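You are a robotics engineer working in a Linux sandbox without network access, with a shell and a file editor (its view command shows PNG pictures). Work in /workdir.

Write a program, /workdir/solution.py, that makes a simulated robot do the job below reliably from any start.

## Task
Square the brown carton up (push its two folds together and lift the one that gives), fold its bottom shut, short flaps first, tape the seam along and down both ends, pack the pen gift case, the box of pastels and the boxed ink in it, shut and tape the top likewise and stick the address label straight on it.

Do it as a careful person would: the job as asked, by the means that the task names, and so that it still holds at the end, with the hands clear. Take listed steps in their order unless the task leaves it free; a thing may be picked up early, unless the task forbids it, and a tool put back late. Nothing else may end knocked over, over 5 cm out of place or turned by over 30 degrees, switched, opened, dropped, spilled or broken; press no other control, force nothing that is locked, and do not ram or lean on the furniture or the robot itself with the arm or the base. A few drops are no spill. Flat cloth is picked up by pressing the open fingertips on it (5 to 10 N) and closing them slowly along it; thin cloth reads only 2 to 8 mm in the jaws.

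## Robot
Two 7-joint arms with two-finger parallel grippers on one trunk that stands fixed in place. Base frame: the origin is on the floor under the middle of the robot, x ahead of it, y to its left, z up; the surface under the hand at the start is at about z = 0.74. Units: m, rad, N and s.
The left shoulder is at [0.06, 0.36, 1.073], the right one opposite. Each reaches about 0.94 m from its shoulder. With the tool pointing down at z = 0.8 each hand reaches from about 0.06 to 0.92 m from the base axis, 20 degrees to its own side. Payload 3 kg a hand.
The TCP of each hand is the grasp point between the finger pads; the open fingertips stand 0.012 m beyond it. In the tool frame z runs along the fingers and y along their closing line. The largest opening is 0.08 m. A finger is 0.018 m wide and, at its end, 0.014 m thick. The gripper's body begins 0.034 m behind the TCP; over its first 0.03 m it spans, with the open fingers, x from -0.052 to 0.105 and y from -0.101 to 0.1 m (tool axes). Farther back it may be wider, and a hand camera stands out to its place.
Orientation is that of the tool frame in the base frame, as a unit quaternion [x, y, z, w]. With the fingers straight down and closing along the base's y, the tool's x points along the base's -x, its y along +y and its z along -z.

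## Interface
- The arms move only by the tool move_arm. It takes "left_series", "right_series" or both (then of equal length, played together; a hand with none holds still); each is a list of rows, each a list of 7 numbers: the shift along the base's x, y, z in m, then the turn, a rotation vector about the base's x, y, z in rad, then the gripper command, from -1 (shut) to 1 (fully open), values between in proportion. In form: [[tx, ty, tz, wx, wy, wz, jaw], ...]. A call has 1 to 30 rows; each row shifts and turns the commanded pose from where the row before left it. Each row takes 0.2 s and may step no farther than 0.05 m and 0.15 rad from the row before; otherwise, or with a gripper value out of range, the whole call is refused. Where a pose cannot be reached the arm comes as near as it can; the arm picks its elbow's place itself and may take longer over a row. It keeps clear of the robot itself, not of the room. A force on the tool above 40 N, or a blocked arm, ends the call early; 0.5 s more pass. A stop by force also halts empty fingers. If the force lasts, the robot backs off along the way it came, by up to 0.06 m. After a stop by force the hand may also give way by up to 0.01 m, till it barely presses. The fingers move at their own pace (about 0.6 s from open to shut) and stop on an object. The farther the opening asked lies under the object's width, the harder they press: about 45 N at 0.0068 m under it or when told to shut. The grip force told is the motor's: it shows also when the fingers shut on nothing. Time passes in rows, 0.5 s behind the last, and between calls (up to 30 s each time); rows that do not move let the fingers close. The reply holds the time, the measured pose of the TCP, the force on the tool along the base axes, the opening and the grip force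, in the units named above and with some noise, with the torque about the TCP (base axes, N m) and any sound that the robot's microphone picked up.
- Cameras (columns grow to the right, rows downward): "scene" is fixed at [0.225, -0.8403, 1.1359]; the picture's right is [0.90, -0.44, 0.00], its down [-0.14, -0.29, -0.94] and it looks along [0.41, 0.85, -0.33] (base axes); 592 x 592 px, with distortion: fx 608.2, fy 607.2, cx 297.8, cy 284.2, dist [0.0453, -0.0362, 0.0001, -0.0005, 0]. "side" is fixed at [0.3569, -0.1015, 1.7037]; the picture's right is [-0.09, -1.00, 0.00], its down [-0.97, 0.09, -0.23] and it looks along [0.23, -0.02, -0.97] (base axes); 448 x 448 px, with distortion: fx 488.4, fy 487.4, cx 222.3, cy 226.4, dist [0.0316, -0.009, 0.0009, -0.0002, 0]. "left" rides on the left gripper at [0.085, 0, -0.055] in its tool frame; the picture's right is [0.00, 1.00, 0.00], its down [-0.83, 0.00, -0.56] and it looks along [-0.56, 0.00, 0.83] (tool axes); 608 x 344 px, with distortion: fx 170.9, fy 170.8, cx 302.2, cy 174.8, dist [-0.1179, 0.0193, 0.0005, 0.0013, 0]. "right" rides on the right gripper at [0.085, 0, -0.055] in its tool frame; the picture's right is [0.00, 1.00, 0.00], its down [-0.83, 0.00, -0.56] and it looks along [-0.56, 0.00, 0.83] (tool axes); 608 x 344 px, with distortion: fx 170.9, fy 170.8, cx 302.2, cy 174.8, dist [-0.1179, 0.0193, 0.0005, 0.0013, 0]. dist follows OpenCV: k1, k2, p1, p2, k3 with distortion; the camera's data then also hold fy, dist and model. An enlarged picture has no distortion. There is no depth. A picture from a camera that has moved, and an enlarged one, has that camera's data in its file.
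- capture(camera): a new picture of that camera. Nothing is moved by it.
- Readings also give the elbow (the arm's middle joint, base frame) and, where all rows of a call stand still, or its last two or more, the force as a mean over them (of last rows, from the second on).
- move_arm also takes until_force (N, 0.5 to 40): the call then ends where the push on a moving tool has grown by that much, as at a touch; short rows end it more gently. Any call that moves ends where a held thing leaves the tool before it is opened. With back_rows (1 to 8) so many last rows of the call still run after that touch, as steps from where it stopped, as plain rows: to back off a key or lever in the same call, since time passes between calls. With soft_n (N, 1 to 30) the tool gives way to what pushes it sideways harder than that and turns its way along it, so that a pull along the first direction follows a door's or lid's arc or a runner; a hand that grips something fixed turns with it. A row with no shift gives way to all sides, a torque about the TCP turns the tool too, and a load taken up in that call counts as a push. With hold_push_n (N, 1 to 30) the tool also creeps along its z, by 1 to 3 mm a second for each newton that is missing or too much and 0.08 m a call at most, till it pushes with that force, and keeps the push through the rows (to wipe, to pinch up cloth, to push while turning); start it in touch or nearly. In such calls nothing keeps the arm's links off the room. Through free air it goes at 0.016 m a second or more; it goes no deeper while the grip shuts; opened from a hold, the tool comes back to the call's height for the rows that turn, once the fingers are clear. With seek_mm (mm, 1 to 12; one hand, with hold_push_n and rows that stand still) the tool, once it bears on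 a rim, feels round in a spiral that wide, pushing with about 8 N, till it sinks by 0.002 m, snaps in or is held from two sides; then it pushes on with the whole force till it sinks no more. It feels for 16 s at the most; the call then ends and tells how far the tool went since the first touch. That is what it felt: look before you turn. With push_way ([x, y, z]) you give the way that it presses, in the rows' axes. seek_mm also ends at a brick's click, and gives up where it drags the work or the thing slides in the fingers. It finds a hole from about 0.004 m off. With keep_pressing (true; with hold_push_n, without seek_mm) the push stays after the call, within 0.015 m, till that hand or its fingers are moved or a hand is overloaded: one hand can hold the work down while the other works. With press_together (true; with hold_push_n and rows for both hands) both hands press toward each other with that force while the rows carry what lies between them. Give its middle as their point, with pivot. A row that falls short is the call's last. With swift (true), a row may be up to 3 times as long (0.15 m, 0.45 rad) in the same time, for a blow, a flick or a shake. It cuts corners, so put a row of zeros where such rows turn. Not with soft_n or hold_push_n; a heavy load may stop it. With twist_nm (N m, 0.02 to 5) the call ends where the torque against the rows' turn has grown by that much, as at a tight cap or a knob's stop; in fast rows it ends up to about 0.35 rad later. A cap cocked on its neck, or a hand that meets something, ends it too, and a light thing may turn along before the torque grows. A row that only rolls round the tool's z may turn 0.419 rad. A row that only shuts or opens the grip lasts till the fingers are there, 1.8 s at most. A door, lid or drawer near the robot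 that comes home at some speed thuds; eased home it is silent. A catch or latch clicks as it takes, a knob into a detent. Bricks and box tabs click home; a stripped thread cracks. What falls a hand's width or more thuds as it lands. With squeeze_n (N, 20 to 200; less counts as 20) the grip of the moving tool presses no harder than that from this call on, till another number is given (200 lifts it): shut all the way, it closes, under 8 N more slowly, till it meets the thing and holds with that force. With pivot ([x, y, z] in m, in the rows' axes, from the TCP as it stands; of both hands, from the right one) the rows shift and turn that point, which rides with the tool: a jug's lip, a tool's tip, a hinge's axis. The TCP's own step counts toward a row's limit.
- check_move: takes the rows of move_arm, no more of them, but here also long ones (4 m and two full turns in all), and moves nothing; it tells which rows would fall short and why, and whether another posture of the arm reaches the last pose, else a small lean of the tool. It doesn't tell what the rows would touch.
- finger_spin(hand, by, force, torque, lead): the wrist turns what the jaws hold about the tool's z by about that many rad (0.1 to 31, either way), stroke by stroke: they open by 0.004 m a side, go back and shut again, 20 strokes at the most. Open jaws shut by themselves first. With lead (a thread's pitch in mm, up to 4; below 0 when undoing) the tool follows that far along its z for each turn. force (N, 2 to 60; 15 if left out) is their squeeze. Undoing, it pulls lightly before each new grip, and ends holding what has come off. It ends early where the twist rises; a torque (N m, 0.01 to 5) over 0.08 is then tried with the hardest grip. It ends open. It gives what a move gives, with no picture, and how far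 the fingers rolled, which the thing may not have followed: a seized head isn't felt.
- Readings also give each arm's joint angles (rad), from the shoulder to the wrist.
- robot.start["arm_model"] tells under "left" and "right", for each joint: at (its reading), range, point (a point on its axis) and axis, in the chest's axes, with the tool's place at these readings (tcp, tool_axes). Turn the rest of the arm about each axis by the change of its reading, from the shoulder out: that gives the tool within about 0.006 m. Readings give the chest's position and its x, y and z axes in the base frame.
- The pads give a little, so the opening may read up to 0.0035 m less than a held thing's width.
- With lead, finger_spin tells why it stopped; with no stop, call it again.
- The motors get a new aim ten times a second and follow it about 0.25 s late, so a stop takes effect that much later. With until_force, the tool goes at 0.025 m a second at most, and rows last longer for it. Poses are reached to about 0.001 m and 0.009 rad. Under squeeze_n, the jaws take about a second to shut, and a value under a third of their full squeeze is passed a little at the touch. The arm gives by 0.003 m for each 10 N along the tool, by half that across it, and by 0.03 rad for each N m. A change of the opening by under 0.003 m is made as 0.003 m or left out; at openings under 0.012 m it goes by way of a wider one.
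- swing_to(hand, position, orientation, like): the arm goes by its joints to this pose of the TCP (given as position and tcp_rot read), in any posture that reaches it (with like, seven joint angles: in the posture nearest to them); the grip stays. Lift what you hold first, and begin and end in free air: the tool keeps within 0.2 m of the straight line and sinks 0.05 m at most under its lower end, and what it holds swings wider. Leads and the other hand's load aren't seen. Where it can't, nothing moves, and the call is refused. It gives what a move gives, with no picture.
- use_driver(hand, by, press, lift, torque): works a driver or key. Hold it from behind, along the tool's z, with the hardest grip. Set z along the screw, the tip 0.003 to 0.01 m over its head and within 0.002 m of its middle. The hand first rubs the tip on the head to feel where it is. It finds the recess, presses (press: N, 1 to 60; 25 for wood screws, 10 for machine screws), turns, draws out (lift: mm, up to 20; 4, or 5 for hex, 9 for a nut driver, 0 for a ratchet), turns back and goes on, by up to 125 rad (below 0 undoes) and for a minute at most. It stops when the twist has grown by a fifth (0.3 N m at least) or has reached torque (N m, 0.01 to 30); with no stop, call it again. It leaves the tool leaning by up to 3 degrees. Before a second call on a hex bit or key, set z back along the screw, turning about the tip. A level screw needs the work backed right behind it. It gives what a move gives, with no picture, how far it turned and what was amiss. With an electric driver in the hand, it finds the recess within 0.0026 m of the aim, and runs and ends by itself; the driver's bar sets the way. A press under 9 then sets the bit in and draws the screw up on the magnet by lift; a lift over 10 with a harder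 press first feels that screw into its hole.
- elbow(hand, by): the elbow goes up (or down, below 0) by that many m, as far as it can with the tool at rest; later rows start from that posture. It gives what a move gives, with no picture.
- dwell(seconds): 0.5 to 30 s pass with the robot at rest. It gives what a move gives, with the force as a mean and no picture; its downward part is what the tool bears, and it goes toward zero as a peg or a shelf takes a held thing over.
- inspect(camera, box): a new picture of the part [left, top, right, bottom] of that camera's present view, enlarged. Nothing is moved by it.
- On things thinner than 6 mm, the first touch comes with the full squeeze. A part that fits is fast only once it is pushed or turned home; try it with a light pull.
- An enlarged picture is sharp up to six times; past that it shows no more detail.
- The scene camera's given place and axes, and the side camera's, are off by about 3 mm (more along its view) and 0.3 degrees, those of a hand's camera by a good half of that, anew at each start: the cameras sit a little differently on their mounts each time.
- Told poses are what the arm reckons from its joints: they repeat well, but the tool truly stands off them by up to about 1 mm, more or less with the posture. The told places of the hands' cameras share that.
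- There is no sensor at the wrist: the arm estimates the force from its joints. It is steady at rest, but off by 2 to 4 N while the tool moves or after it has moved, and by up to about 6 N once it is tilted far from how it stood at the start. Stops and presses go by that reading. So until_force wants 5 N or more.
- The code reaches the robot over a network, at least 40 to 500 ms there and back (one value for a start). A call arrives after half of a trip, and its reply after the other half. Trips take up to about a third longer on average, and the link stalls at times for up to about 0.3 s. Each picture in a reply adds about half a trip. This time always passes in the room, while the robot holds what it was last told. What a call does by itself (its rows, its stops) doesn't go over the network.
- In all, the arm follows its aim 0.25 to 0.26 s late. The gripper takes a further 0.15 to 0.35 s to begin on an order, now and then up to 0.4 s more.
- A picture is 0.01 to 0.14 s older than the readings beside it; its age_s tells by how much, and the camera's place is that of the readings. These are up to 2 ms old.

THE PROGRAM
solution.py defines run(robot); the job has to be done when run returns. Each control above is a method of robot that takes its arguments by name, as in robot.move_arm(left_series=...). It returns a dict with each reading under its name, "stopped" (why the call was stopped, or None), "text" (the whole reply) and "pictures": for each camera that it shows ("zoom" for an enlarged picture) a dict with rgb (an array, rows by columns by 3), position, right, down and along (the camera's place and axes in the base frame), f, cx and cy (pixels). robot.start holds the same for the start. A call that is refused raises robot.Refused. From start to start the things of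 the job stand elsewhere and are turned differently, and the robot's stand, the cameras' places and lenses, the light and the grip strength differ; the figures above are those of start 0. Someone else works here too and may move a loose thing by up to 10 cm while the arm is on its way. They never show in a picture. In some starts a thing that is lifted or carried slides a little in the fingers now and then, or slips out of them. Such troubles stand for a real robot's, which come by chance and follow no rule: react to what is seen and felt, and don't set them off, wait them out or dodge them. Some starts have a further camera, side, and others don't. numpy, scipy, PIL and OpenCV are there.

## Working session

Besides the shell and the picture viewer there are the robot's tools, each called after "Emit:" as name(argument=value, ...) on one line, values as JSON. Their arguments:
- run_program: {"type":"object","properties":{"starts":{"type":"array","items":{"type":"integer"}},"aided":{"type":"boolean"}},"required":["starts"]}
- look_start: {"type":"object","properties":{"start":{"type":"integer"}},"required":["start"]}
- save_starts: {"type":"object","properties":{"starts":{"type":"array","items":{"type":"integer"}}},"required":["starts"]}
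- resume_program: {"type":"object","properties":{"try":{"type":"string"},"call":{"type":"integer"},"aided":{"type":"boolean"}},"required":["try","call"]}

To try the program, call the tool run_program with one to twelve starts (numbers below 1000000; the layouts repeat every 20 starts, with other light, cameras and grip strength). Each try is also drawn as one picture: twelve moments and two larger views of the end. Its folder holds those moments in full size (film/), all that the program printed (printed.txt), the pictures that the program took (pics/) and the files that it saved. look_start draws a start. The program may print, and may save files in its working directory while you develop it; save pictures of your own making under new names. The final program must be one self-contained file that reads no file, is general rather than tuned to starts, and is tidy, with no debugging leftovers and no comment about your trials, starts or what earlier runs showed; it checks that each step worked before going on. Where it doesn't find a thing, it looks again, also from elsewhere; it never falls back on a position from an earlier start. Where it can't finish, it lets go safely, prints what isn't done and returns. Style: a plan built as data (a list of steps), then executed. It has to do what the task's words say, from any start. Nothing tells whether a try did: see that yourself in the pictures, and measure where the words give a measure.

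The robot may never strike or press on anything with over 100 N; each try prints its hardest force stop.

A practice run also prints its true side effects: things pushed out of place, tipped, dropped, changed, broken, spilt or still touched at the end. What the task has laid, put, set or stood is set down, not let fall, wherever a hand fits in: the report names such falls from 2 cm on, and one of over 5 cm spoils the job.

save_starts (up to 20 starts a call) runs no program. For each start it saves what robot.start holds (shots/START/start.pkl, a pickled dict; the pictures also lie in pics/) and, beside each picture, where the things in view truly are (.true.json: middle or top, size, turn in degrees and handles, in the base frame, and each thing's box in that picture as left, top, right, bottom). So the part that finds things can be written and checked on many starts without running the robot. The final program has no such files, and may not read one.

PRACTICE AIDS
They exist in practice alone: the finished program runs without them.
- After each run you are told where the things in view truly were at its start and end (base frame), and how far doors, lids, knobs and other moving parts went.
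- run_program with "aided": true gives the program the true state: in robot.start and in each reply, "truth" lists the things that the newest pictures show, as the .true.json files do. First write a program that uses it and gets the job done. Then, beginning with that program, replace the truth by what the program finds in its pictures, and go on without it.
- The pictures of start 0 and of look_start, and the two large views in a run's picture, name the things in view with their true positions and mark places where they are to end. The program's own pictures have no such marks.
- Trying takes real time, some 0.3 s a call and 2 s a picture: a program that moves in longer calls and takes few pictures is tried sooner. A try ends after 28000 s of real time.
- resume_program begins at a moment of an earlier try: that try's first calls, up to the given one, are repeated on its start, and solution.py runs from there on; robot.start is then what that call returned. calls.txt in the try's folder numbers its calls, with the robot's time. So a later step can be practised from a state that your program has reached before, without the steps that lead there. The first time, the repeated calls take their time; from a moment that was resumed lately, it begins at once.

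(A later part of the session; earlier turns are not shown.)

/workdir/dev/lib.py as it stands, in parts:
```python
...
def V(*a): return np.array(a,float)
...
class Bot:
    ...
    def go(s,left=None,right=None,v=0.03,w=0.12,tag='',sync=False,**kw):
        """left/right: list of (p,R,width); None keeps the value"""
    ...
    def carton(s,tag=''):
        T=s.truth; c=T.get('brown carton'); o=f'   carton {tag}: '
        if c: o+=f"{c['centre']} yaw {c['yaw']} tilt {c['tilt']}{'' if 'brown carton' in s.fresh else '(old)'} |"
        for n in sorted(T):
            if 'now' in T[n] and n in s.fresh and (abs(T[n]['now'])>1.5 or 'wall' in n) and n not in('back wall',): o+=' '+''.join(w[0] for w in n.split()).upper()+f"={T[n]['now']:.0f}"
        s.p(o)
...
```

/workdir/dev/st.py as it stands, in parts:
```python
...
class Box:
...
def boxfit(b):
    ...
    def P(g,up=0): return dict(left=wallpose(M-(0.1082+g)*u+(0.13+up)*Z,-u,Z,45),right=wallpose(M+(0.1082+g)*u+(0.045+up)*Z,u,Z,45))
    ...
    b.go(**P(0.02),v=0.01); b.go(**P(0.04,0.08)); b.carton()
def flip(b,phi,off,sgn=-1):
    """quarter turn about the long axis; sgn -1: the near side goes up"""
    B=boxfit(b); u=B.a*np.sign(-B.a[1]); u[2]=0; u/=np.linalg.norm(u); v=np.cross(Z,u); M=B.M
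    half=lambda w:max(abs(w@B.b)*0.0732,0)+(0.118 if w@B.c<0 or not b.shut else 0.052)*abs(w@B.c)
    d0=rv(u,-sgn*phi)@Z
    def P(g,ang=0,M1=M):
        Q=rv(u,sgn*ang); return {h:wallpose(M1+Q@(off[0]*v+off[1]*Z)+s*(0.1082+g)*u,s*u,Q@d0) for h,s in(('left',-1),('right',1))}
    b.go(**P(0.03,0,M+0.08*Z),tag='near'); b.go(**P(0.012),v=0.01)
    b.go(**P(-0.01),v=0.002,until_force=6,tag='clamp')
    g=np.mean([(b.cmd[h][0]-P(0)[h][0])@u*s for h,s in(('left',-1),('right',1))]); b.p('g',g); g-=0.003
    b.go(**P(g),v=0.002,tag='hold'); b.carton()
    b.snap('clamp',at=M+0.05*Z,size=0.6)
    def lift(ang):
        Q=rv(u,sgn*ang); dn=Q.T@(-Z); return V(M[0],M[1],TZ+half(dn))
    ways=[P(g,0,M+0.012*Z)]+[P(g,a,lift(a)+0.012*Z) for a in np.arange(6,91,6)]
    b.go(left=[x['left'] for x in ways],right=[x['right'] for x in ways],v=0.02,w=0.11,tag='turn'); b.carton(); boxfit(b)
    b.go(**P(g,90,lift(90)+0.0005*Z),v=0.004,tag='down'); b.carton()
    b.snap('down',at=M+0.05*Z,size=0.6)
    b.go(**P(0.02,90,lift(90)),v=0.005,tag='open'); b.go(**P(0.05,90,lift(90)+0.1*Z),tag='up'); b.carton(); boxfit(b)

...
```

Emit:
resume_program(try="024_start15", call=25, aided=true)

```text
start 15: the program ran to its end; ended at 100 s after 18 calls; force stops 0; side effects: none; picture: runs/025_start15/film.png
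truly, at the start (base frame, m): brown carton middle [0.477, -0.254, 0.742], turned -92.0 degrees; pen gift case middle [0.391, 0.054, 0.753], turned -81.0 degrees; brown carton inside top [0.435, -0.253, 0.813], turned -92.0 degrees; box of pastels middle [0.493, 0.088, 0.752], turned -50.0 degrees; boxed ink middle [0.499, -0.033, 0.766], turned 167.0 degrees; address label middle [0.676, 0.021, 0.815], turned -76.0 degrees; brown carton back top flap middle [0.555, -0.398, 0.751], turned to 0.0 degrees (shut 90.0, open 0.0); brown carton right top flap middle [0.55, -0.432, 0.744], turned to -0.0 degrees (shut 90.0, open 0.0); brown carton back wall middle [0.471, -0.394, 0.751], turned to 178.0 degrees (shut 90.0, open 0.0); brown carton right wall middle [0.47, -0.429, 0.744], turned to 2.0 degrees (shut 90.0, open 0.0); blue tape gun middle [0.609, -0.6, 0.769], turned 2.0 degrees; label feeder middle [0.702, 0.027, 0.777], turned -76.0 degrees; brown carton back bottom flap middle [0.388, -0.391, 0.751], turned to 0.0 degrees (shut 90.0, open 0.0); brown carton right bottom flap middle [0.39, -0.426, 0.744], turned to -0.0 degrees (shut 90.0, open 0.0); brown carton front top flap middle [0.561, -0.258, 0.742], turned to 0.0 degrees (shut 90.0, open 0.0); carton leaflet middle [0.791, -0.285, 0.873], turned -90.0 degrees
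truly, at the end (base frame, m): brown carton middle [0.419, -0.397, 0.742], turned -91.0 degrees; pen gift case middle [0.391, 0.054, 0.753], turned -81.0 degrees; brown carton inside top [0.377, -0.397, 0.813], turned -91.0 degrees; box of pastels middle [0.493, 0.088, 0.752], turned -50.0 degrees; boxed ink middle [0.499, -0.033, 0.766], turned 167.0 degrees; address label middle [0.676, 0.021, 0.815], turned -76.0 degrees; brown carton left top flap middle [0.501, -0.296, 0.814], turned to 1.4 degrees (shut 90.0, open 0.0); brown carton right top flap middle [0.498, -0.508, 0.813], turned to 1.4 degrees (shut 90.0, open 0.0); brown carton left wall middle [0.421, -0.294, 0.814], turned to 86.8 degrees (shut 90.0, open 0.0); brown carton right wall middle [0.418, -0.508, 0.814], turned to 86.8 degrees (shut 90.0, open 0.0); brown carton back top flap middle [0.503, -0.406, 0.885], turned to 0.0 degrees (shut 90.0, open 0.0); brown carton back wall middle [0.419, -0.405, 0.885], turned to 93.2 degrees (shut 90.0, open 0.0); brown carton left bottom flap middle [0.341, -0.293, 0.814], turned to 0.0 degrees (shut 90.0, open 0.0); brown carton right bottom flap middle [0.338, -0.507, 0.813], turned to -0.0 degrees (shut 90.0, open 0.0); brown carton back bottom flap middle [0.336, -0.404, 0.885], turned to 0.1 degrees (shut 90.0, open 0.0); blue tape gun middle [0.609, -0.6, 0.769], turned 2.0 degrees
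truly, parts that move: brown carton back top flap turns from 90 (shut) to 0 (open) degrees: 0 at the start, 0 to 0 on the way, 0 at the end; brown carton right top flap turns from 90 (shut) to 0 (open) degrees: -0 at the start, -0 to 4.6 on the way, 1.4 at the end; brown carton back wall turns from 90 (shut) to 0 (open) degrees: 178 at the start, 45 to 178 on the way, 93.2 at the end; brown carton right wall turns from 90 (shut) to 0 (open) degrees: 2 at the start, 2 to 135 on the way, 86.8 at the end; brown carton back bottom flap turns from 90 (shut) to 0 (open) degrees: 0 at the start, 0 to 0.1 on the way, 0.1 at the end; brown carton right bottom flap turns from 90 (shut) to 0 (open) degrees: -0 at the start, -0 to -0 on the way, -0 at the end; brown carton front top flap turns from 90 (shut) to 0 (open) degrees: 0 at the start, 0 to 1.2 on the way, 1.2 at the end; brown carton left wall turns from 90 (shut) to 0 (open) degrees: 11.8 at the start, 10.9 to 135 on the way, 86.8 at the end
```

```bash
cd /workdir; dev/see 3 0.7
```

```text
/workdir/runs/025_start15
[61] stop |R 459,-428,851 e0,0,0 0d F-2,1,5 STOP row 13 (right hand): F changed by as much as was
   carton : [0.46, -0.401, 0.742] yaw -90.0 tilt 0 | LW=135 RW=135
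cube z 0.003388918889728962
[69] back118 |R 459,-462,875 e0,-1,0 1d F0,2,2
   carton : [0.46, -0.406, 0.742] yaw -90.0 tilt 0 | LW=120 RW=120
[71] back100 |R 459,-503,890 e0,-1,1 0d F-2,3,5
   carton : [0.46, -0.406, 0.742] yaw -90.0 tilt 0 | LW=102 RW=102
[73] back90 |R 459,-527,892 e0,0,1 0d F-1,2,7
   carton : [0.46, -0.406, 0.742] yaw -90.0 tilt 0 | LW=93 RW=93
[74] lift |R 459,-528,900 e0,-1,-1 1d F-1,1,0
   carton : [0.46, -0.406, 0.742] yaw -90.0 tilt 0 | LW=91 RW=91
[77] off |R 459,-628,980 e0,-2,-1 1d F-1,1,-2
   carton : [0.46, -0.406, 0.742] yaw -90.0 tilt 0 | LW=91 RW=91
   box M[ 0.46  -0.404  0.814] a[ 0. -1. -0.] b[ 0. -0.  1.] th91.4 1e-06
[82] near |L 458,-253,914 e0,0,0 0d F0,-1,-2 |R 460,-557,914 e0,-2,-1 1d F-1,1,-3
[85]  |L 458,-270,833 e0,1,-1 0d F-2,0,-2 |R 460,-539,833 e0,-1,-1 1d F0,2,-2
[88] clamp |L 458,-282,834 e0,0,0 0d F-2,1,-2 |R 460,-529,833 e0,0,0 0d F0,1,-2 STOP row 8 (right hand): F changed by as much as was 
g 0.002788058361009964
[89] hold |L 458,-281,834 e0,2,0 0d F-2,8,-2 |R 459,-528,835 e0,-3,1 0d F0,-5,-2
   carton : [0.46, -0.405, 0.742] yaw -89.0 tilt 0 | LW=90 RW=90
[94] turn |L 480,-283,871 e0,0,1 0d F-1,1,-4 |R 481,-525,872 e0,0,1 0d F0,0,-2
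   carton : [0.42, -0.398, 0.742] yaw -91.0 tilt 0 | LTF=4 LW=87 RTF=5 RW=87
   box M[ 0.42  -0.401  0.814] a[-0.02 -1.   -0.  ] b[ 0. -0.  1.] th87.1 2e-06
[95] down |L 479,-283,860 e-1,0,1 0d F0,2,-2 |R 483,-527,867 e1,-2,8 1d F-1,-2,20 o51.9/8
   carton : [0.42, -0.398, 0.742] yaw -91.0 tilt 0 | LTF=3 LW=86 RTF=4 RW=86
[98] open |L 480,-264,859 e0,0,0 0d F0,-1,-2 |R 481,-545,859 e0,0,0 0d F1,2,-2
[100] up |L 480,-233,959 e0,0,0 0d F2,0,-2 |R 481,-575,959 e0,0,0 0d F-1,2,-4
   carton : [0.419, -0.397, 0.742] yaw -91.0 tilt 0 | LW=87 RW=87
   box M[ 0.419 -0.401  0.814] a[-0.01 -1.   -0.  ] b[ 0. -0.  1.] th86.9 3e-06
```

View /workdir/tmp/v.png

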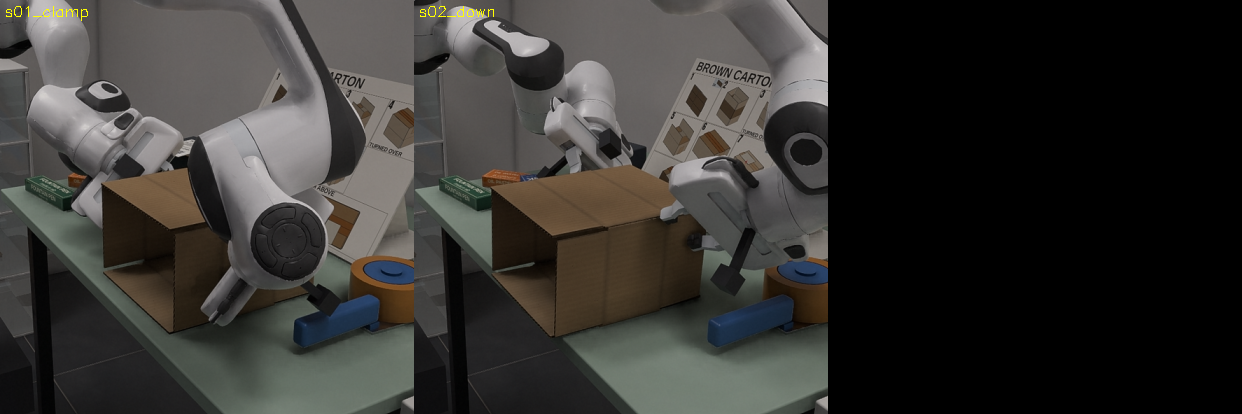

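```bash
cd /workdir; sed -n 26,42p runs/025_start15/calls.txt; python3 - <<'EOF'
s=open('dev/st.py').read()
s=s.replace("g-=0.003\n","g-=pre\n").replace("def flip(b,phi,off,sgn=-1):","def flip(b,phi,off,sgn=-1,pre=0.005,to=None):")
s=s.replace("""    ways=[P(g,0,M+0.012*Z)]+[P(g,a,lift(a)+0.012*Z) for a in np.arange(6,91,6)]
    b.go(left=[x['left'] for x in ways],right=[x['right'] for x in ways],v=0.02,w=0.11,tag='turn'); b.carton(); boxfit(b)
""","""    b.go(**P(g,0,M+0.02*Z),v=0.005,tag='lift'); boxfit(b)
    if to is not None:
        M=V(to[0],to[1],M[2]); b.go(**P(g,0,M+0.02*Z),v=0.01,tag='shift'); boxfit(b)
    for a0 in(0,30,60):
        ways=[P(g,a,lift(a)+0.015*Z) for a in np.arange(5,31,5)+a0]
        b.go(left=[x['left'] for x in ways],right=[x['right'] for x in ways],v=0.02,w=0.11,tag='turn'); B1=boxfit(b)
        if abs(B1.M[2]-lift(a0+30)[2]-0.015)>0.02: raise Abort
""")
open('dev/st.py','w').write(s)
EOF
cat > solution.py <<'EOF'
import sys; sys.path.insert(0,'/workdir/dev')
from st import *
@guard
def run(b):
    flip(b,45,(0,0.02),to=(0.45,-0.33))
EOF
```

```text
26 57.3 s capture
27 61.1 s move_arm
28 66.9 s dwell
29 69.0 s move_arm
30 71.1 s move_arm
31 72.8 s move_arm
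32 74.5 s move_arm
33 77.3 s move_arm
34 82.3 s move_arm
35 85.0 s move_arm
36 87.6 s move_arm
37 89.0 s move_arm
38 89.4 s inspect
39 93.8 s move_arm
40 95.3 s move_arm
41 95.7 s inspect
42 97.9 s move_arm
```

Emit:
resume_program(try="025_start15", call=33, aided=true)

```text
start 15: the program ran to its end; ended at 97 s after 10 calls; force stops 0; side effects: parcel right is still touched; parcel left is still touched; picture: runs/026_start15/film.png
truly, at the start (base frame, m): brown carton middle [0.477, -0.254, 0.742], turned -92.0 degrees; pen gift case middle [0.391, 0.054, 0.753], turned -81.0 degrees; brown carton inside top [0.435, -0.253, 0.813], turned -92.0 degrees; box of pastels middle [0.493, 0.088, 0.752], turned -50.0 degrees; boxed ink middle [0.499, -0.033, 0.766], turned 167.0 degrees; address label middle [0.676, 0.021, 0.815], turned -76.0 degrees; brown carton back top flap middle [0.555, -0.398, 0.751], turned to 0.0 degrees (shut 90.0, open 0.0); brown carton right top flap middle [0.55, -0.432, 0.744], turned to -0.0 degrees (shut 90.0, open 0.0); brown carton back wall middle [0.471, -0.394, 0.751], turned to 178.0 degrees (shut 90.0, open 0.0); brown carton right wall middle [0.47, -0.429, 0.744], turned to 2.0 degrees (shut 90.0, open 0.0); blue tape gun middle [0.609, -0.6, 0.769], turned 2.0 degrees; label feeder middle [0.702, 0.027, 0.777], turned -76.0 degrees; brown carton back bottom flap middle [0.388, -0.391, 0.751], turned to 0.0 degrees (shut 90.0, open 0.0); brown carton right bottom flap middle [0.39, -0.426, 0.744], turned to -0.0 degrees (shut 90.0, open 0.0); brown carton front top flap middle [0.561, -0.258, 0.742], turned to 0.0 degrees (shut 90.0, open 0.0); carton leaflet middle [0.791, -0.285, 0.873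], turned -90.0 degrees
truly, at the end (base frame, m): brown carton middle [0.458, -0.331, 0.745], turned -90.0 degrees; pen gift case middle [0.391, 0.054, 0.753], turned -81.0 degrees; box of pastels middle [0.493, 0.088, 0.752], turned -50.0 degrees; boxed ink middle [0.499, -0.033, 0.766], turned 167.0 degrees; address label middle [0.676, 0.021, 0.815], turned -76.0 degrees; brown carton left wall middle [0.46, -0.224, 0.816], turned to 90.2 degrees (shut 90.0, open 0.0); brown carton right wall middle [0.46, -0.437, 0.817], turned to 90.2 degrees (shut 90.0, open 0.0); brown carton left bottom flap middle [0.38, -0.224, 0.818], turned to 0.0 degrees (shut 90.0, open 0.0); brown carton right bottom flap middle [0.38, -0.437, 0.819], turned to -0.0 degrees (shut 90.0, open 0.0); brown carton right top flap middle [0.54, -0.438, 0.815], turned to -0.0 degrees (shut 90.0, open 0.0); brown carton left top flap middle [0.54, -0.224, 0.814], turned to 0.0 degrees (shut 90.0, open 0.0); brown carton back wall middle [0.462, -0.33, 0.888], turned to 89.8 degrees (shut 90.0, open 0.0); brown carton back bottom flap middle [0.378, -0.33, 0.89], turned to 0.0 degrees (shut 90.0, open 0.0); brown carton back top flap middle [0.546, -0.33, 0.886], turned to 0.0 degrees (shut 90.0, open 0.0); brown carton front bottom flap middle [0.375, -0.331, 0.747], turned to 0.1 degrees (shut 90.0, open 0.0); brown carton front top flap middle [0.542, -0.331, 0.743], turned to 0.4 degrees (shut 90.0, open 0.0)
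truly, parts that move: brown carton back top flap turns from 90 (shut) to 0 (open) degrees: 0 at the start, 0 to 0 on the way, 0 at the end; brown carton right top flap turns from 90 (shut) to 0 (open) degrees: -0 at the start, -0 to -0 on the way, -0 at the end; brown carton back wall turns from 90 (shut) to 0 (open) degrees: 178 at the start, 45 to 178 on the way, 89.8 at the end; brown carton right wall turns from 90 (shut) to 0 (open) degrees: 2 at the start, 2 to 135 on the way, 90.2 at the end; brown carton back bottom flap turns from 90 (shut) to 0 (open) degrees: 0 at the start, 0 to 0 on the way, 0 at the end; brown carton right bottom flap turns from 90 (shut) to 0 (open) degrees: -0 at the start, -0 to -0 on the way, -0 at the end; brown carton front top flap turns from 90 (shut) to 0 (open) degrees: 0 at the start, 0 to 0.4 on the way, 0.4 at the end; brown carton front bottom flap turns from 90 (shut) to 0 (open) degrees: 0.1 at the start, 0.1 to 0.1 on the way, 0.1 at the end
```

```bash
cd /workdir; dev/see 3 0.7
```

```text
/workdir/runs/026_start15
   box M[ 0.46  -0.404  0.814] a[ 0. -1. -0.] b[ 0. -0.  1.] th91.4 1e-06
[82] near |L 458,-253,914 e0,1,0 0d F-2,-1,-1 |R 461,-555,915 e1,0,0 0d F0,1,-4
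[85]  |L 458,-270,834 e0,1,0 0d F-2,0,-2 |R 460,-537,835 e0,0,1 0d F0,2,-3
[87] clamp |L 459,-281,834 e0,0,0 0d F-2,2,-1 |R 460,-528,835 e0,0,0 0d F0,1,-2 STOP row 8 (right hand): F changed by as much as was 
g 0.002485859478839376
[89] hold |L 459,-282,834 e0,4,0 0d F-2,12,0 |R 459,-529,834 e-1,-6,0 1d F0,-9,-2
   carton : [0.461, -0.405, 0.742] yaw -90.0 tilt 0 | LW=90 RW=90
[91] lift |L 458,-282,854 e0,4,-1 0d F-2,11,-1 |R 460,-529,855 e0,-6,0 1d F1,-10,-3
   box M[ 0.461 -0.405  0.814] a[ 0.01 -1.   -0.  ] b[ 0. -0.  1.] th89.9 2e-06
[94] shift |L 449,-208,854 e0,4,0 0d F-2,10,-3 |R 450,-454,855 e0,-6,0 1d F0,-10,-3
   box M[ 0.461 -0.332  0.814] a[-0.01 -1.    0.  ] b[-0.  0.  1.] th91.0 2e-06
[96] turn |L 460,-207,895 e0,4,-1 1d F0,9,-1 |R 460,-453,896 e0,-5,1 1d F-2,-7,-4
   box M[ 0.46  -0.331  0.817] a[-0. -1.  0.] b[0.03 0.   1.  ] th90.2 2e-06
ABORT
```

```bash
cd /workdir; ls; ls runs | tail -5; cat dev/lib.py; cat dev/st.py; cat dev/see; cat solution.py
```

```text
dev
pics
runs
shots
solution.py
start0
tmp
022_start15
023_start15
024_start15
025_start15
026_start15
import numpy as np, json, time, cv2
from PIL import Image
from scipy.spatial.transform import Rotation as Rot
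from ortho import project, ortho
np.set_printoptions(precision=4,suppress=True,linewidth=200)
rad=np.radians; deg=np.degrees
X,Y,Z=np.eye(3)
def rv(axis,a): return Rot.from_rotvec(np.asarray(axis,float)/np.linalg.norm(axis)*rad(a)).as_matrix()
DOWN=np.diag([-1.,1,-1])
def tool(z,x):
    z=np.asarray(z,float); z=z/np.linalg.norm(z); x=np.asarray(x,float); x=x-z*(x@z); x/=np.linalg.norm(x)
    return np.stack([x,np.cross(z,x),z],1)
def down(yaw): return rv(Z,yaw)@DOWN
def V(*a): return np.array(a,float)
def jaw(w): return float(np.clip(w/0.04-1,-1,1))
class Abort(Exception): pass
class Bot:
    def __init__(s,robot):
        s.r=robot; s.log=open('log.txt','w'); s.n=0; s.last=robot.start; s.truth={}
        s.note(robot.start)
        if 'left_position' not in robot.start: s.note(robot.dwell(seconds=0.5))
        s.cmd={h:s.pose(h) for h in ('left','right')}
        s.w={h:(s.last[h+'_opening'] if s.last[h+'_grasp_force']<5 else 0.0) for h in ('left','right')}
    def p(s,*a): print(*a,file=s.log,flush=True)
    def note(s,r):
        if 'left_position' in r: s.last=r
        s.fresh=set()
        for t in r.get('truth') or []: s.truth[t['name'].replace('brown carton ','')]=t; s.fresh.add(t['name'].replace('brown carton ',''))
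        return r
    def pose(s,h): return np.array(s.last[h+'_position']), Rot.from_quat(s.last[h+'_tcp_rot']).as_matrix()
    def force(s,h): return np.array(s.last[h+'_contact_force'])
    def go(s,left=None,right=None,v=0.03,w=0.12,tag='',sync=False,**kw):
        """left/right: list of (p,R,width); None keeps the value"""
        ways={h:(x if isinstance(x,list) else [x]) for h,x in (('left',left),('right',right)) if x is not None}
        for h in ways:
            if sync: s.cmd[h]=s.pose(h)
        cur={h:s.cmd[h]+(s.w[h],) for h in ways}; rows={h:[] for h in ways}; poses={h:[] for h in ways}
        for i in range(max(len(x) for x in ways.values())):
            seg={}; n=1
            for h,x in ways.items():
                g=x[min(i,len(x)-1)]; g=tuple(g)+(None,)*(3-len(g)); g=tuple(c if a is None else a for a,c in zip(g,cur[h]))
                d=np.asarray(g[0])-cur[h][0]; a=Rot.from_matrix(g[1]@cur[h][1].T).as_rotvec()
                n=max(n,int(np.ceil(np.linalg.norm(d)/v-1e-6)),int(np.ceil(np.linalg.norm(a)/w-1e-6))); seg[h]=(d,a,g)
            for h,(d,a,g) in seg.items():
                for k in range(1,n+1):
                    rows[h].append([*map(float,d/n),*map(float,a/n),jaw(g[2])])
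                    poses[h].append((cur[h][0]+d*k/n,Rot.from_rotvec(a*k/n).as_matrix()@cur[h][1],g[2]))
                cur[h]=(np.asarray(g[0],float),g[1],g[2])
        N=len(next(iter(rows.values())))
        for i in range(0,N,30):
            r=s.note(s.r.move_arm(**{h+'_series':x[i:i+30] for h,x in rows.items()},**kw))
            for h in ways:
                g=poses[h][min(i+29,N-1)]; s.cmd[h]=g[:2]; s.w[h]=g[2]
            if r['stopped'] or 'hold_push_n' in kw or 'soft_n' in kw:
                for h in ways: s.cmd[h]=s.pose(h)
            if r['stopped']: break
        s.show(tag,ways)
        if r['stopped'] and 'limit' in r['stopped']: raise Abort
        return r
    def show(s,tag,hands=('left','right')):
        r=s.last; o=f"[{r['time_s']:.0f}] {tag}"
        for h in hands:
            p,R=s.pose(h); e=p-s.cmd[h][0]; ea=deg(Rot.from_matrix(R@s.cmd[h][1].T).magnitude())
            I=lambda a:','.join(str(int(round(x))) for x in a); o+=f" |{h[0].upper()} {I(p*1000)} e{I(e*1000)} {ea:.0f}d F{I(s.force(h))}"+(f" o{r[h+'_opening']*1000:.1f}/{r[h+'_grasp_force']:.0f}" if r[h+'_grasp_force']>4 else '')
        if r['stopped']: o+=' STOP '+str(r['stopped']).replace('the force on the tool','F').replace('stopped in ','')[:48]
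        for k in r:
            if 'sound' in k or 'hear' in k: o+=f' {k}:{r[k]}'
        s.p(o)
    def grip(s,h,w,n=4,**kw):
        r=s.note(s.r.move_arm(**{h+'_series':[[0,0,0,0,0,0,jaw(w)]]*n},**kw)); s.w[h]=w; s.show('grip',[h]); return r
    def wait(s,t=0.5): s.note(s.r.dwell(seconds=t))
    def snap(s,name,cam='scene',at=None,size=0.5):
        if at is None:
            r=s.note(s.r.capture(camera=cam)); p=r['pictures'][cam]
        else:
            c=s.cam(cam); uv,z=project(c,at); h=size*c['f']/z/2; H,W=c['rgb'].shape[:2]; h=min(h,min(H,W)/2-1)
            u=np.clip(uv[0],h,W-h); v=np.clip(uv[1],h,H-h)
            r=s.note(s.r.inspect(camera=cam,box=[int(u-h),int(v-h),int(u+h),int(v+h)])); p=r['pictures']['zoom']
        s.n+=1; f=f's{s.n:02d}_{name}'; Image.fromarray(p['rgb']).save(f+'.png')
        json.dump({k:(v.tolist() if hasattr(v,'tolist') else v) for k,v in p.items() if k!='rgb'},open(f+'.json','w'))
        return p
    def cam(s,cam):
        if not hasattr(s,'cams'): s.cams=dict(s.r.start.get('pictures') or {})
        if cam not in s.cams or cam in('left','right'): s.cams[cam]=s.note(s.r.capture(camera=cam))['pictures'][cam]
        return s.cams[cam]
    def carton(s,tag=''):
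        T=s.truth; c=T.get('brown carton'); o=f'   carton {tag}: '
        if c: o+=f"{c['centre']} yaw {c['yaw']} tilt {c['tilt']}{'' if 'brown carton' in s.fresh else '(old)'} |"
        for n in sorted(T):
            if 'now' in T[n] and n in s.fresh and (abs(T[n]['now'])>1.5 or 'wall' in n) and n not in('back wall',): o+=' '+''.join(w[0] for w in n.split()).upper()+f"={T[n]['now']:.0f}"
        s.p(o)
def Gf(gx,gy): gx=np.array(gx,float); gy=np.array(gy,float); return np.stack([gx,gy,np.cross(gx,gy)],1)
ROLLER=V(0.234,-0.037,0)
def gun_true(b):
    g=b.truth['blue tape gun']; return V(*g['handles'][0]), g
from lib import *
from scipy.optimize import least_squares
TZ=0.74; TB=0.0032
class Box:
    def __init__(s,M,R,th): s.M=M; s.R=R; s.th=th; s.a,s.b,s.c=R.T
    def __repr__(s): return f"M{s.M.round(3)} a{s.a.round(2)} b{s.b.round(2)} th{s.th:.1f}"
def boxfit(b):
    T={n:t for n,t in b.truth.items() if n in b.fresh}
    def model(x,R0):
        R=Rot.from_rotvec(x[3:6]).as_matrix()@R0; th=x[6]; e=V(np.cos(th),np.sin(th),0); n=V(np.sin(th),-np.cos(th),0); r=[]
        W={'front':(-0.07*e,-Y),'back':(0.07*e,Y),'left':(-0.105*X,-n),'right':(0.105*X,n)}
        for w,(p,o) in W.items():
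            k='brown carton' if w=='front' else w+' wall'
            if k in T: r+=list(x[:3]+R@(p+o*0.0016)-T[k]['centre'])
            if k in T and 'now' in T[k]: r.append(0.1*(th-rad(T[k]['now'] if w!='back' else 180-T[k]['now'])))
            for end,sg in(('top',-1),('bottom',1)):
                k=f'{w} {end} flap'
                if k in T:
                    f=rad(T[k]['now']); h=0.048 if w in('front','back') else 0.0445
                    r+=list(x[:3]+R@(p+o*0.0016+Z*sg*h)-T[k]['pivot'])
                    r+=list(0.5*(x[:3]+R@(p+o*0.0016+Z*sg*h+0.035*(Z*sg*np.cos(f)-o*np.sin(f)))-T[k]['centre']))
        return np.array(r+[1e-6*x[6]]*7)
    best=None
    for R0 in Rot.create_group('O').as_matrix():
        o=least_squares(model,[.5,-.3,.8,0,0,0,1.5],args=(R0,),max_nfev=30)
        if 0<o.x[6]<3.14 and(best is None or o.cost<best[0]): best=(o.cost,o.x,R0)
        if best and best[0]<2e-5: break
    c,x,R0=best; B=Box(x[:3],Rot.from_rotvec(x[3:6]).as_matrix()@R0,deg(x[6])); b.p('   box',B,f'{c:.0e}'); return B
def at(p,R,q,w=None): return (np.asarray(p)-R@V(*q),R,w)
def flat(b):
    c=b.truth['brown carton']; a=rad(c['yaw']); u=V(np.cos(a),np.sin(a),0); A=V(*c['centre'])-0.105*u; A[2]=TZ; return A,u,np.cross(Z,u)
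def drag(b,A1,yaw):
    A,u,v=flat(b); u1=V(np.cos(rad(yaw)),np.sin(rad(yaw)),0)
    P=A+0.175*u; P1=V(A1[0],A1[1],TZ)+0.175*u1; R=tool(-Z,-v); R1=tool(-Z,-np.cross(Z,u1))
    b.go(right=[(P+0.12*Z,R,0.08),(P+0.03*Z,)],tag='over')
    b.go(right=(P+0.01*Z,),v=0.004,until_force=7,tag='touch'); z=b.cmd['right'][0][2]-0.001
    P[2]=P1[2]=z
    b.go(right=[(P,),((P+P1)/2,Rot.from_matrix([R,R1]).mean().as_matrix())],v=0.006,w=0.04,tag='drag'); b.carton()
    b.go(right=(P1,R1),v=0.006,w=0.04,tag='drag')
    b.go(right=(P1+0.1*Z,),tag='up'); b.carton()
def snap_open(b):
    A,u,v=flat(b)
    RL=rv(v,-9)@tool(-Z,-u); RR=rv(v,-10)@tool(-Z,u); tip=(0,0,0.012)
    pL=at(A-0.016*u+0.004*Z,RL,tip)[0]; pR=at(A+0.366*u+0.0035*Z,RR,tip)[0]
    b.go(left=(pL+V(0,0,.12),RL,0.05),right=(pR+V(0,0,.12),RR,0.05))
    b.go(left=(pL+0.002*Z,),right=(pR,),v=0.02)
    b.go(left=(pL-0.01*Z,),v=0.002,until_force=6)
    b.go(left=(b.cmd['left'][0]+0.014*u,),right=(pR-0.014*u,),v=0.003,tag='in')
    p0=b.cmd['right'][0].copy(); arc=lambda th:p0+0.14*((np.cos(rad(th))-1)*u+(np.sin(rad(th))-np.sin(rad(2)))*Z)
    b.go(right=(arc(12),),v=0.002,tag='up'); b.carton()
    b.go(left=(b.cmd['left'][0]-0.005*u,),right=(arc(12)+0.005*u,),v=0.003,tag='ease'); b.carton()
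    b.go(right=[(arc(t)+0.005*u,) for t in(18,24,30,35)],v=0.008,tag='arc'); b.carton()
    b.go(right=[(arc(t)+0.009*u,) for t in(28,22,15)]+[(arc(15)+0.03*u,)],v=0.008,tag='rel'); b.carton()
def overbend(b,thmax=147):
    A,u,v=flat(b); th0=11
    q=(-0.0105,0,-0.018); lean=lambda t:np.interp(t,[40,85],[10,35]); RR=lambda l:rv(v,-l)@tool(-Z,u)
    Cf=lambda uA,th:A+(uA+0.21+0.14*np.cos(rad(th)))*u+(2*TB+0.14*np.sin(rad(th)))*Z
    def corner(uA,th,du=0,dz=0): return at(Cf(uA,th)+du*u+dz*Z,RR(lean(th)),q)
    b.go(right=[corner(0,th0,0.02,0.01),corner(0,th0,0.008)],v=0.01,tag='seat')
    b.go(right=corner(0,th0,-0.02),v=0.003,until_force=7,tag='seat'); b.carton()
    d=(b.cmd['right'][0]-corner(0,th0)[0])@u; b.p('d',d); A=A+d*u
    pL,RL=b.cmd['left']; LQ=(-0.008,0,0.009); tipL=pL+RL@V(*LQ)
    b.go(right=corner(0,th0,-0.006),v=0.003,tag='load')
    sh=lambda t:np.interp(t,[44,64],[0,0.11])
    left=lambda t:at(tipL+sh(t)*u+np.interp(t,[32,44,60,76],[0,0.003,0.004,0.012])*Z,rv(v,-np.interp(t,[44,60,76],[9,14,34]))@tool(-Z,-u),LQ)
    for ths in((15,20,26,32),(38,44,50),(56,60,64,70),(76,81,86)):
        b.go(right=[corner(sh(t),t,-0.005) for t in ths],left=[left(t) for t in ths],v=0.01,tag=f'to{ths[-1]}'); b.carton()
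    u0=sh(86); KQ=(-0.052,0,-0.05)
    k=b.cmd['right'][0]+b.cmd['right'][1]@V(*KQ)-Cf(u0,86); b.p('k',k@u,k[2])
    def cube(th,dz): return at(Cf(u0,th)+(k@u+0.003)*u+dz*Z,RR(np.interp(th,[104,135],[35,56])),KQ)
    b.go(right=cube(86,-0.005),v=0.003,tag='press'); b.carton()
    b.go(left=[(b.cmd['left'][0]-0.015*u+0.01*Z,),(b.cmd['left'][0]-0.04*u+0.12*Z,),(b.cmd['left'][0]-0.2*u+0.2*Z,)],v=0.02,tag='left off'); b.show('',['right']); b.carton()
    for ths in((92,98,104),(110,116,122)):
        b.go(right=[cube(t,np.interp(t,[97,115],[-0.005,-0.001])) for t in ths],v=0.008,w=0.06,tag=f'to{ths[-1]}'); b.carton()
    stop(b,u)
def stop(b,u,hold=0):
    e=lambda t:0.14*(np.cos(rad(t))*u+np.sin(rad(t))*Z)
    p=b.cmd['right'][0]-e(125)
    b.go(right=[(p+e(t),) for t in(130,135,140,145)],v=0.003,until_force=10,tag='stop'); b.carton()
    if hold: b.wait(hold)
    p=b.cmd['right'][0]-e(135); b.p('cube z',(b.cmd['right'][0]+b.cmd['right'][1]@V(-0.052,0,-0.05))[2]-TZ-2*TB-0.099)
    for ths in((130,124,118),(112,106,100),(95,90)):
        b.go(right=[(p+e(t)-0.001*Z,) for t in ths],v=0.008,tag=f'back{ths[-1]}'); b.carton()
    b.go(right=(b.cmd['right'][0]+0.01*Z,),v=0.003,tag='lift'); b.carton()
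    b.go(right=[(b.cmd['right'][0]+0.02*Z+0.01*u,),(b.cmd['right'][0]+0.08*Z+0.1*u,tool(-Z,u))],v=0.02,tag='off'); b.carton()
TQ=(-0.0075,0,0.0105)
def wallpose(P,n,d,t=40,w=0.05):
    R=tool(-(n*np.cos(rad(t))+d*np.sin(rad(t))),n*np.sin(rad(t))-d*np.cos(rad(t))); return at(P,R,TQ,w)
def gauge(b):
    B=boxfit(b); u=B.a*np.sign(-B.a[1]); M=B.M.copy(); M[2]=TZ
    if abs(B.th-90)>20: raise Abort
    def P(g,up=0): return dict(left=wallpose(M-(0.1082+g)*u+(0.13+up)*Z,-u,Z,45),right=wallpose(M+(0.1082+g)*u+(0.045+up)*Z,u,Z,45))
    b.go(**P(0.05,0.12),tag='gauge'); b.go(**P(0.025),v=0.012); b.go(**P(0.0),v=0.003,tag='gauged'); b.carton()
    b.go(**P(0.02),v=0.01); b.go(**P(0.04,0.08)); b.carton()
def flip(b,phi,off,sgn=-1,pre=0.005,to=None):
    """quarter turn about the long axis; sgn -1: the near side goes up"""
    B=boxfit(b); u=B.a*np.sign(-B.a[1]); u[2]=0; u/=np.linalg.norm(u); v=np.cross(Z,u); M=B.M
    half=lambda w:max(abs(w@B.b)*0.0732,0)+(0.118 if w@B.c<0 or not b.shut else 0.052)*abs(w@B.c)
    d0=rv(u,-sgn*phi)@Z
    def P(g,ang=0,M1=M):
        Q=rv(u,sgn*ang); return {h:wallpose(M1+Q@(off[0]*v+off[1]*Z)+s*(0.1082+g)*u,s*u,Q@d0) for h,s in(('left',-1),('right',1))}
    b.go(**P(0.03,0,M+0.08*Z),tag='near'); b.go(**P(0.012),v=0.01)
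    b.go(**P(-0.01),v=0.002,until_force=6,tag='clamp')
    g=np.mean([(b.cmd[h][0]-P(0)[h][0])@u*s for h,s in(('left',-1),('right',1))]); b.p('g',g); g-=pre
    b.go(**P(g),v=0.002,tag='hold'); b.carton()
    b.snap('clamp',at=M+0.05*Z,size=0.6)
    def lift(ang):
        Q=rv(u,sgn*ang); dn=Q.T@(-Z); return V(M[0],M[1],TZ+half(dn))
    b.go(**P(g,0,M+0.02*Z),v=0.005,tag='lift'); boxfit(b)
    if to is not None:
        M=V(to[0],to[1],M[2]); b.go(**P(g,0,M+0.02*Z),v=0.01,tag='shift'); boxfit(b)
    for a0 in(0,30,60):
        ways=[P(g,a,lift(a)+0.015*Z) for a in np.arange(5,31,5)+a0]
        b.go(left=[x['left'] for x in ways],right=[x['right'] for x in ways],v=0.02,w=0.11,tag='turn'); B1=boxfit(b)
        if abs(B1.M[2]-lift(a0+30)[2]-0.015)>0.02: raise Abort
    b.go(**P(g,90,lift(90)+0.0005*Z),v=0.004,tag='down'); b.carton()
    b.snap('down',at=M+0.05*Z,size=0.6)
    b.go(**P(0.02,90,lift(90)),v=0.005,tag='open'); b.go(**P(0.05,90,lift(90)+0.1*Z),tag='up'); b.carton(); boxfit(b)

def guard(f):
    def run(robot):
        b=Bot(robot); b.cam('scene'); b.shut=False
        try: f(b)
        except Abort: b.p('ABORT'); b.snap('abort',at=V(0.5,-0.3,0.85),size=0.7)
    return run
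#!/bin/bash
# see [cols] [scale] [run]
R=${3:-$(ls -d /workdir/runs/* | tail -1)}
echo $R; cut -c1-260 $R/log.txt; grep -A12 Traceback $R/printed.txt
ls $R/s[0-9]*.png >/dev/null 2>&1 && python3 /workdir/dev/tile.py /workdir/tmp/v.png ${1:-4} ${2:-0.75} $R/s[0-9]*.png
import sys; sys.path.insert(0,'/workdir/dev')
from st import *
@guard
def run(b):
    flip(b,45,(0,0.02),to=(0.45,-0.33))
```

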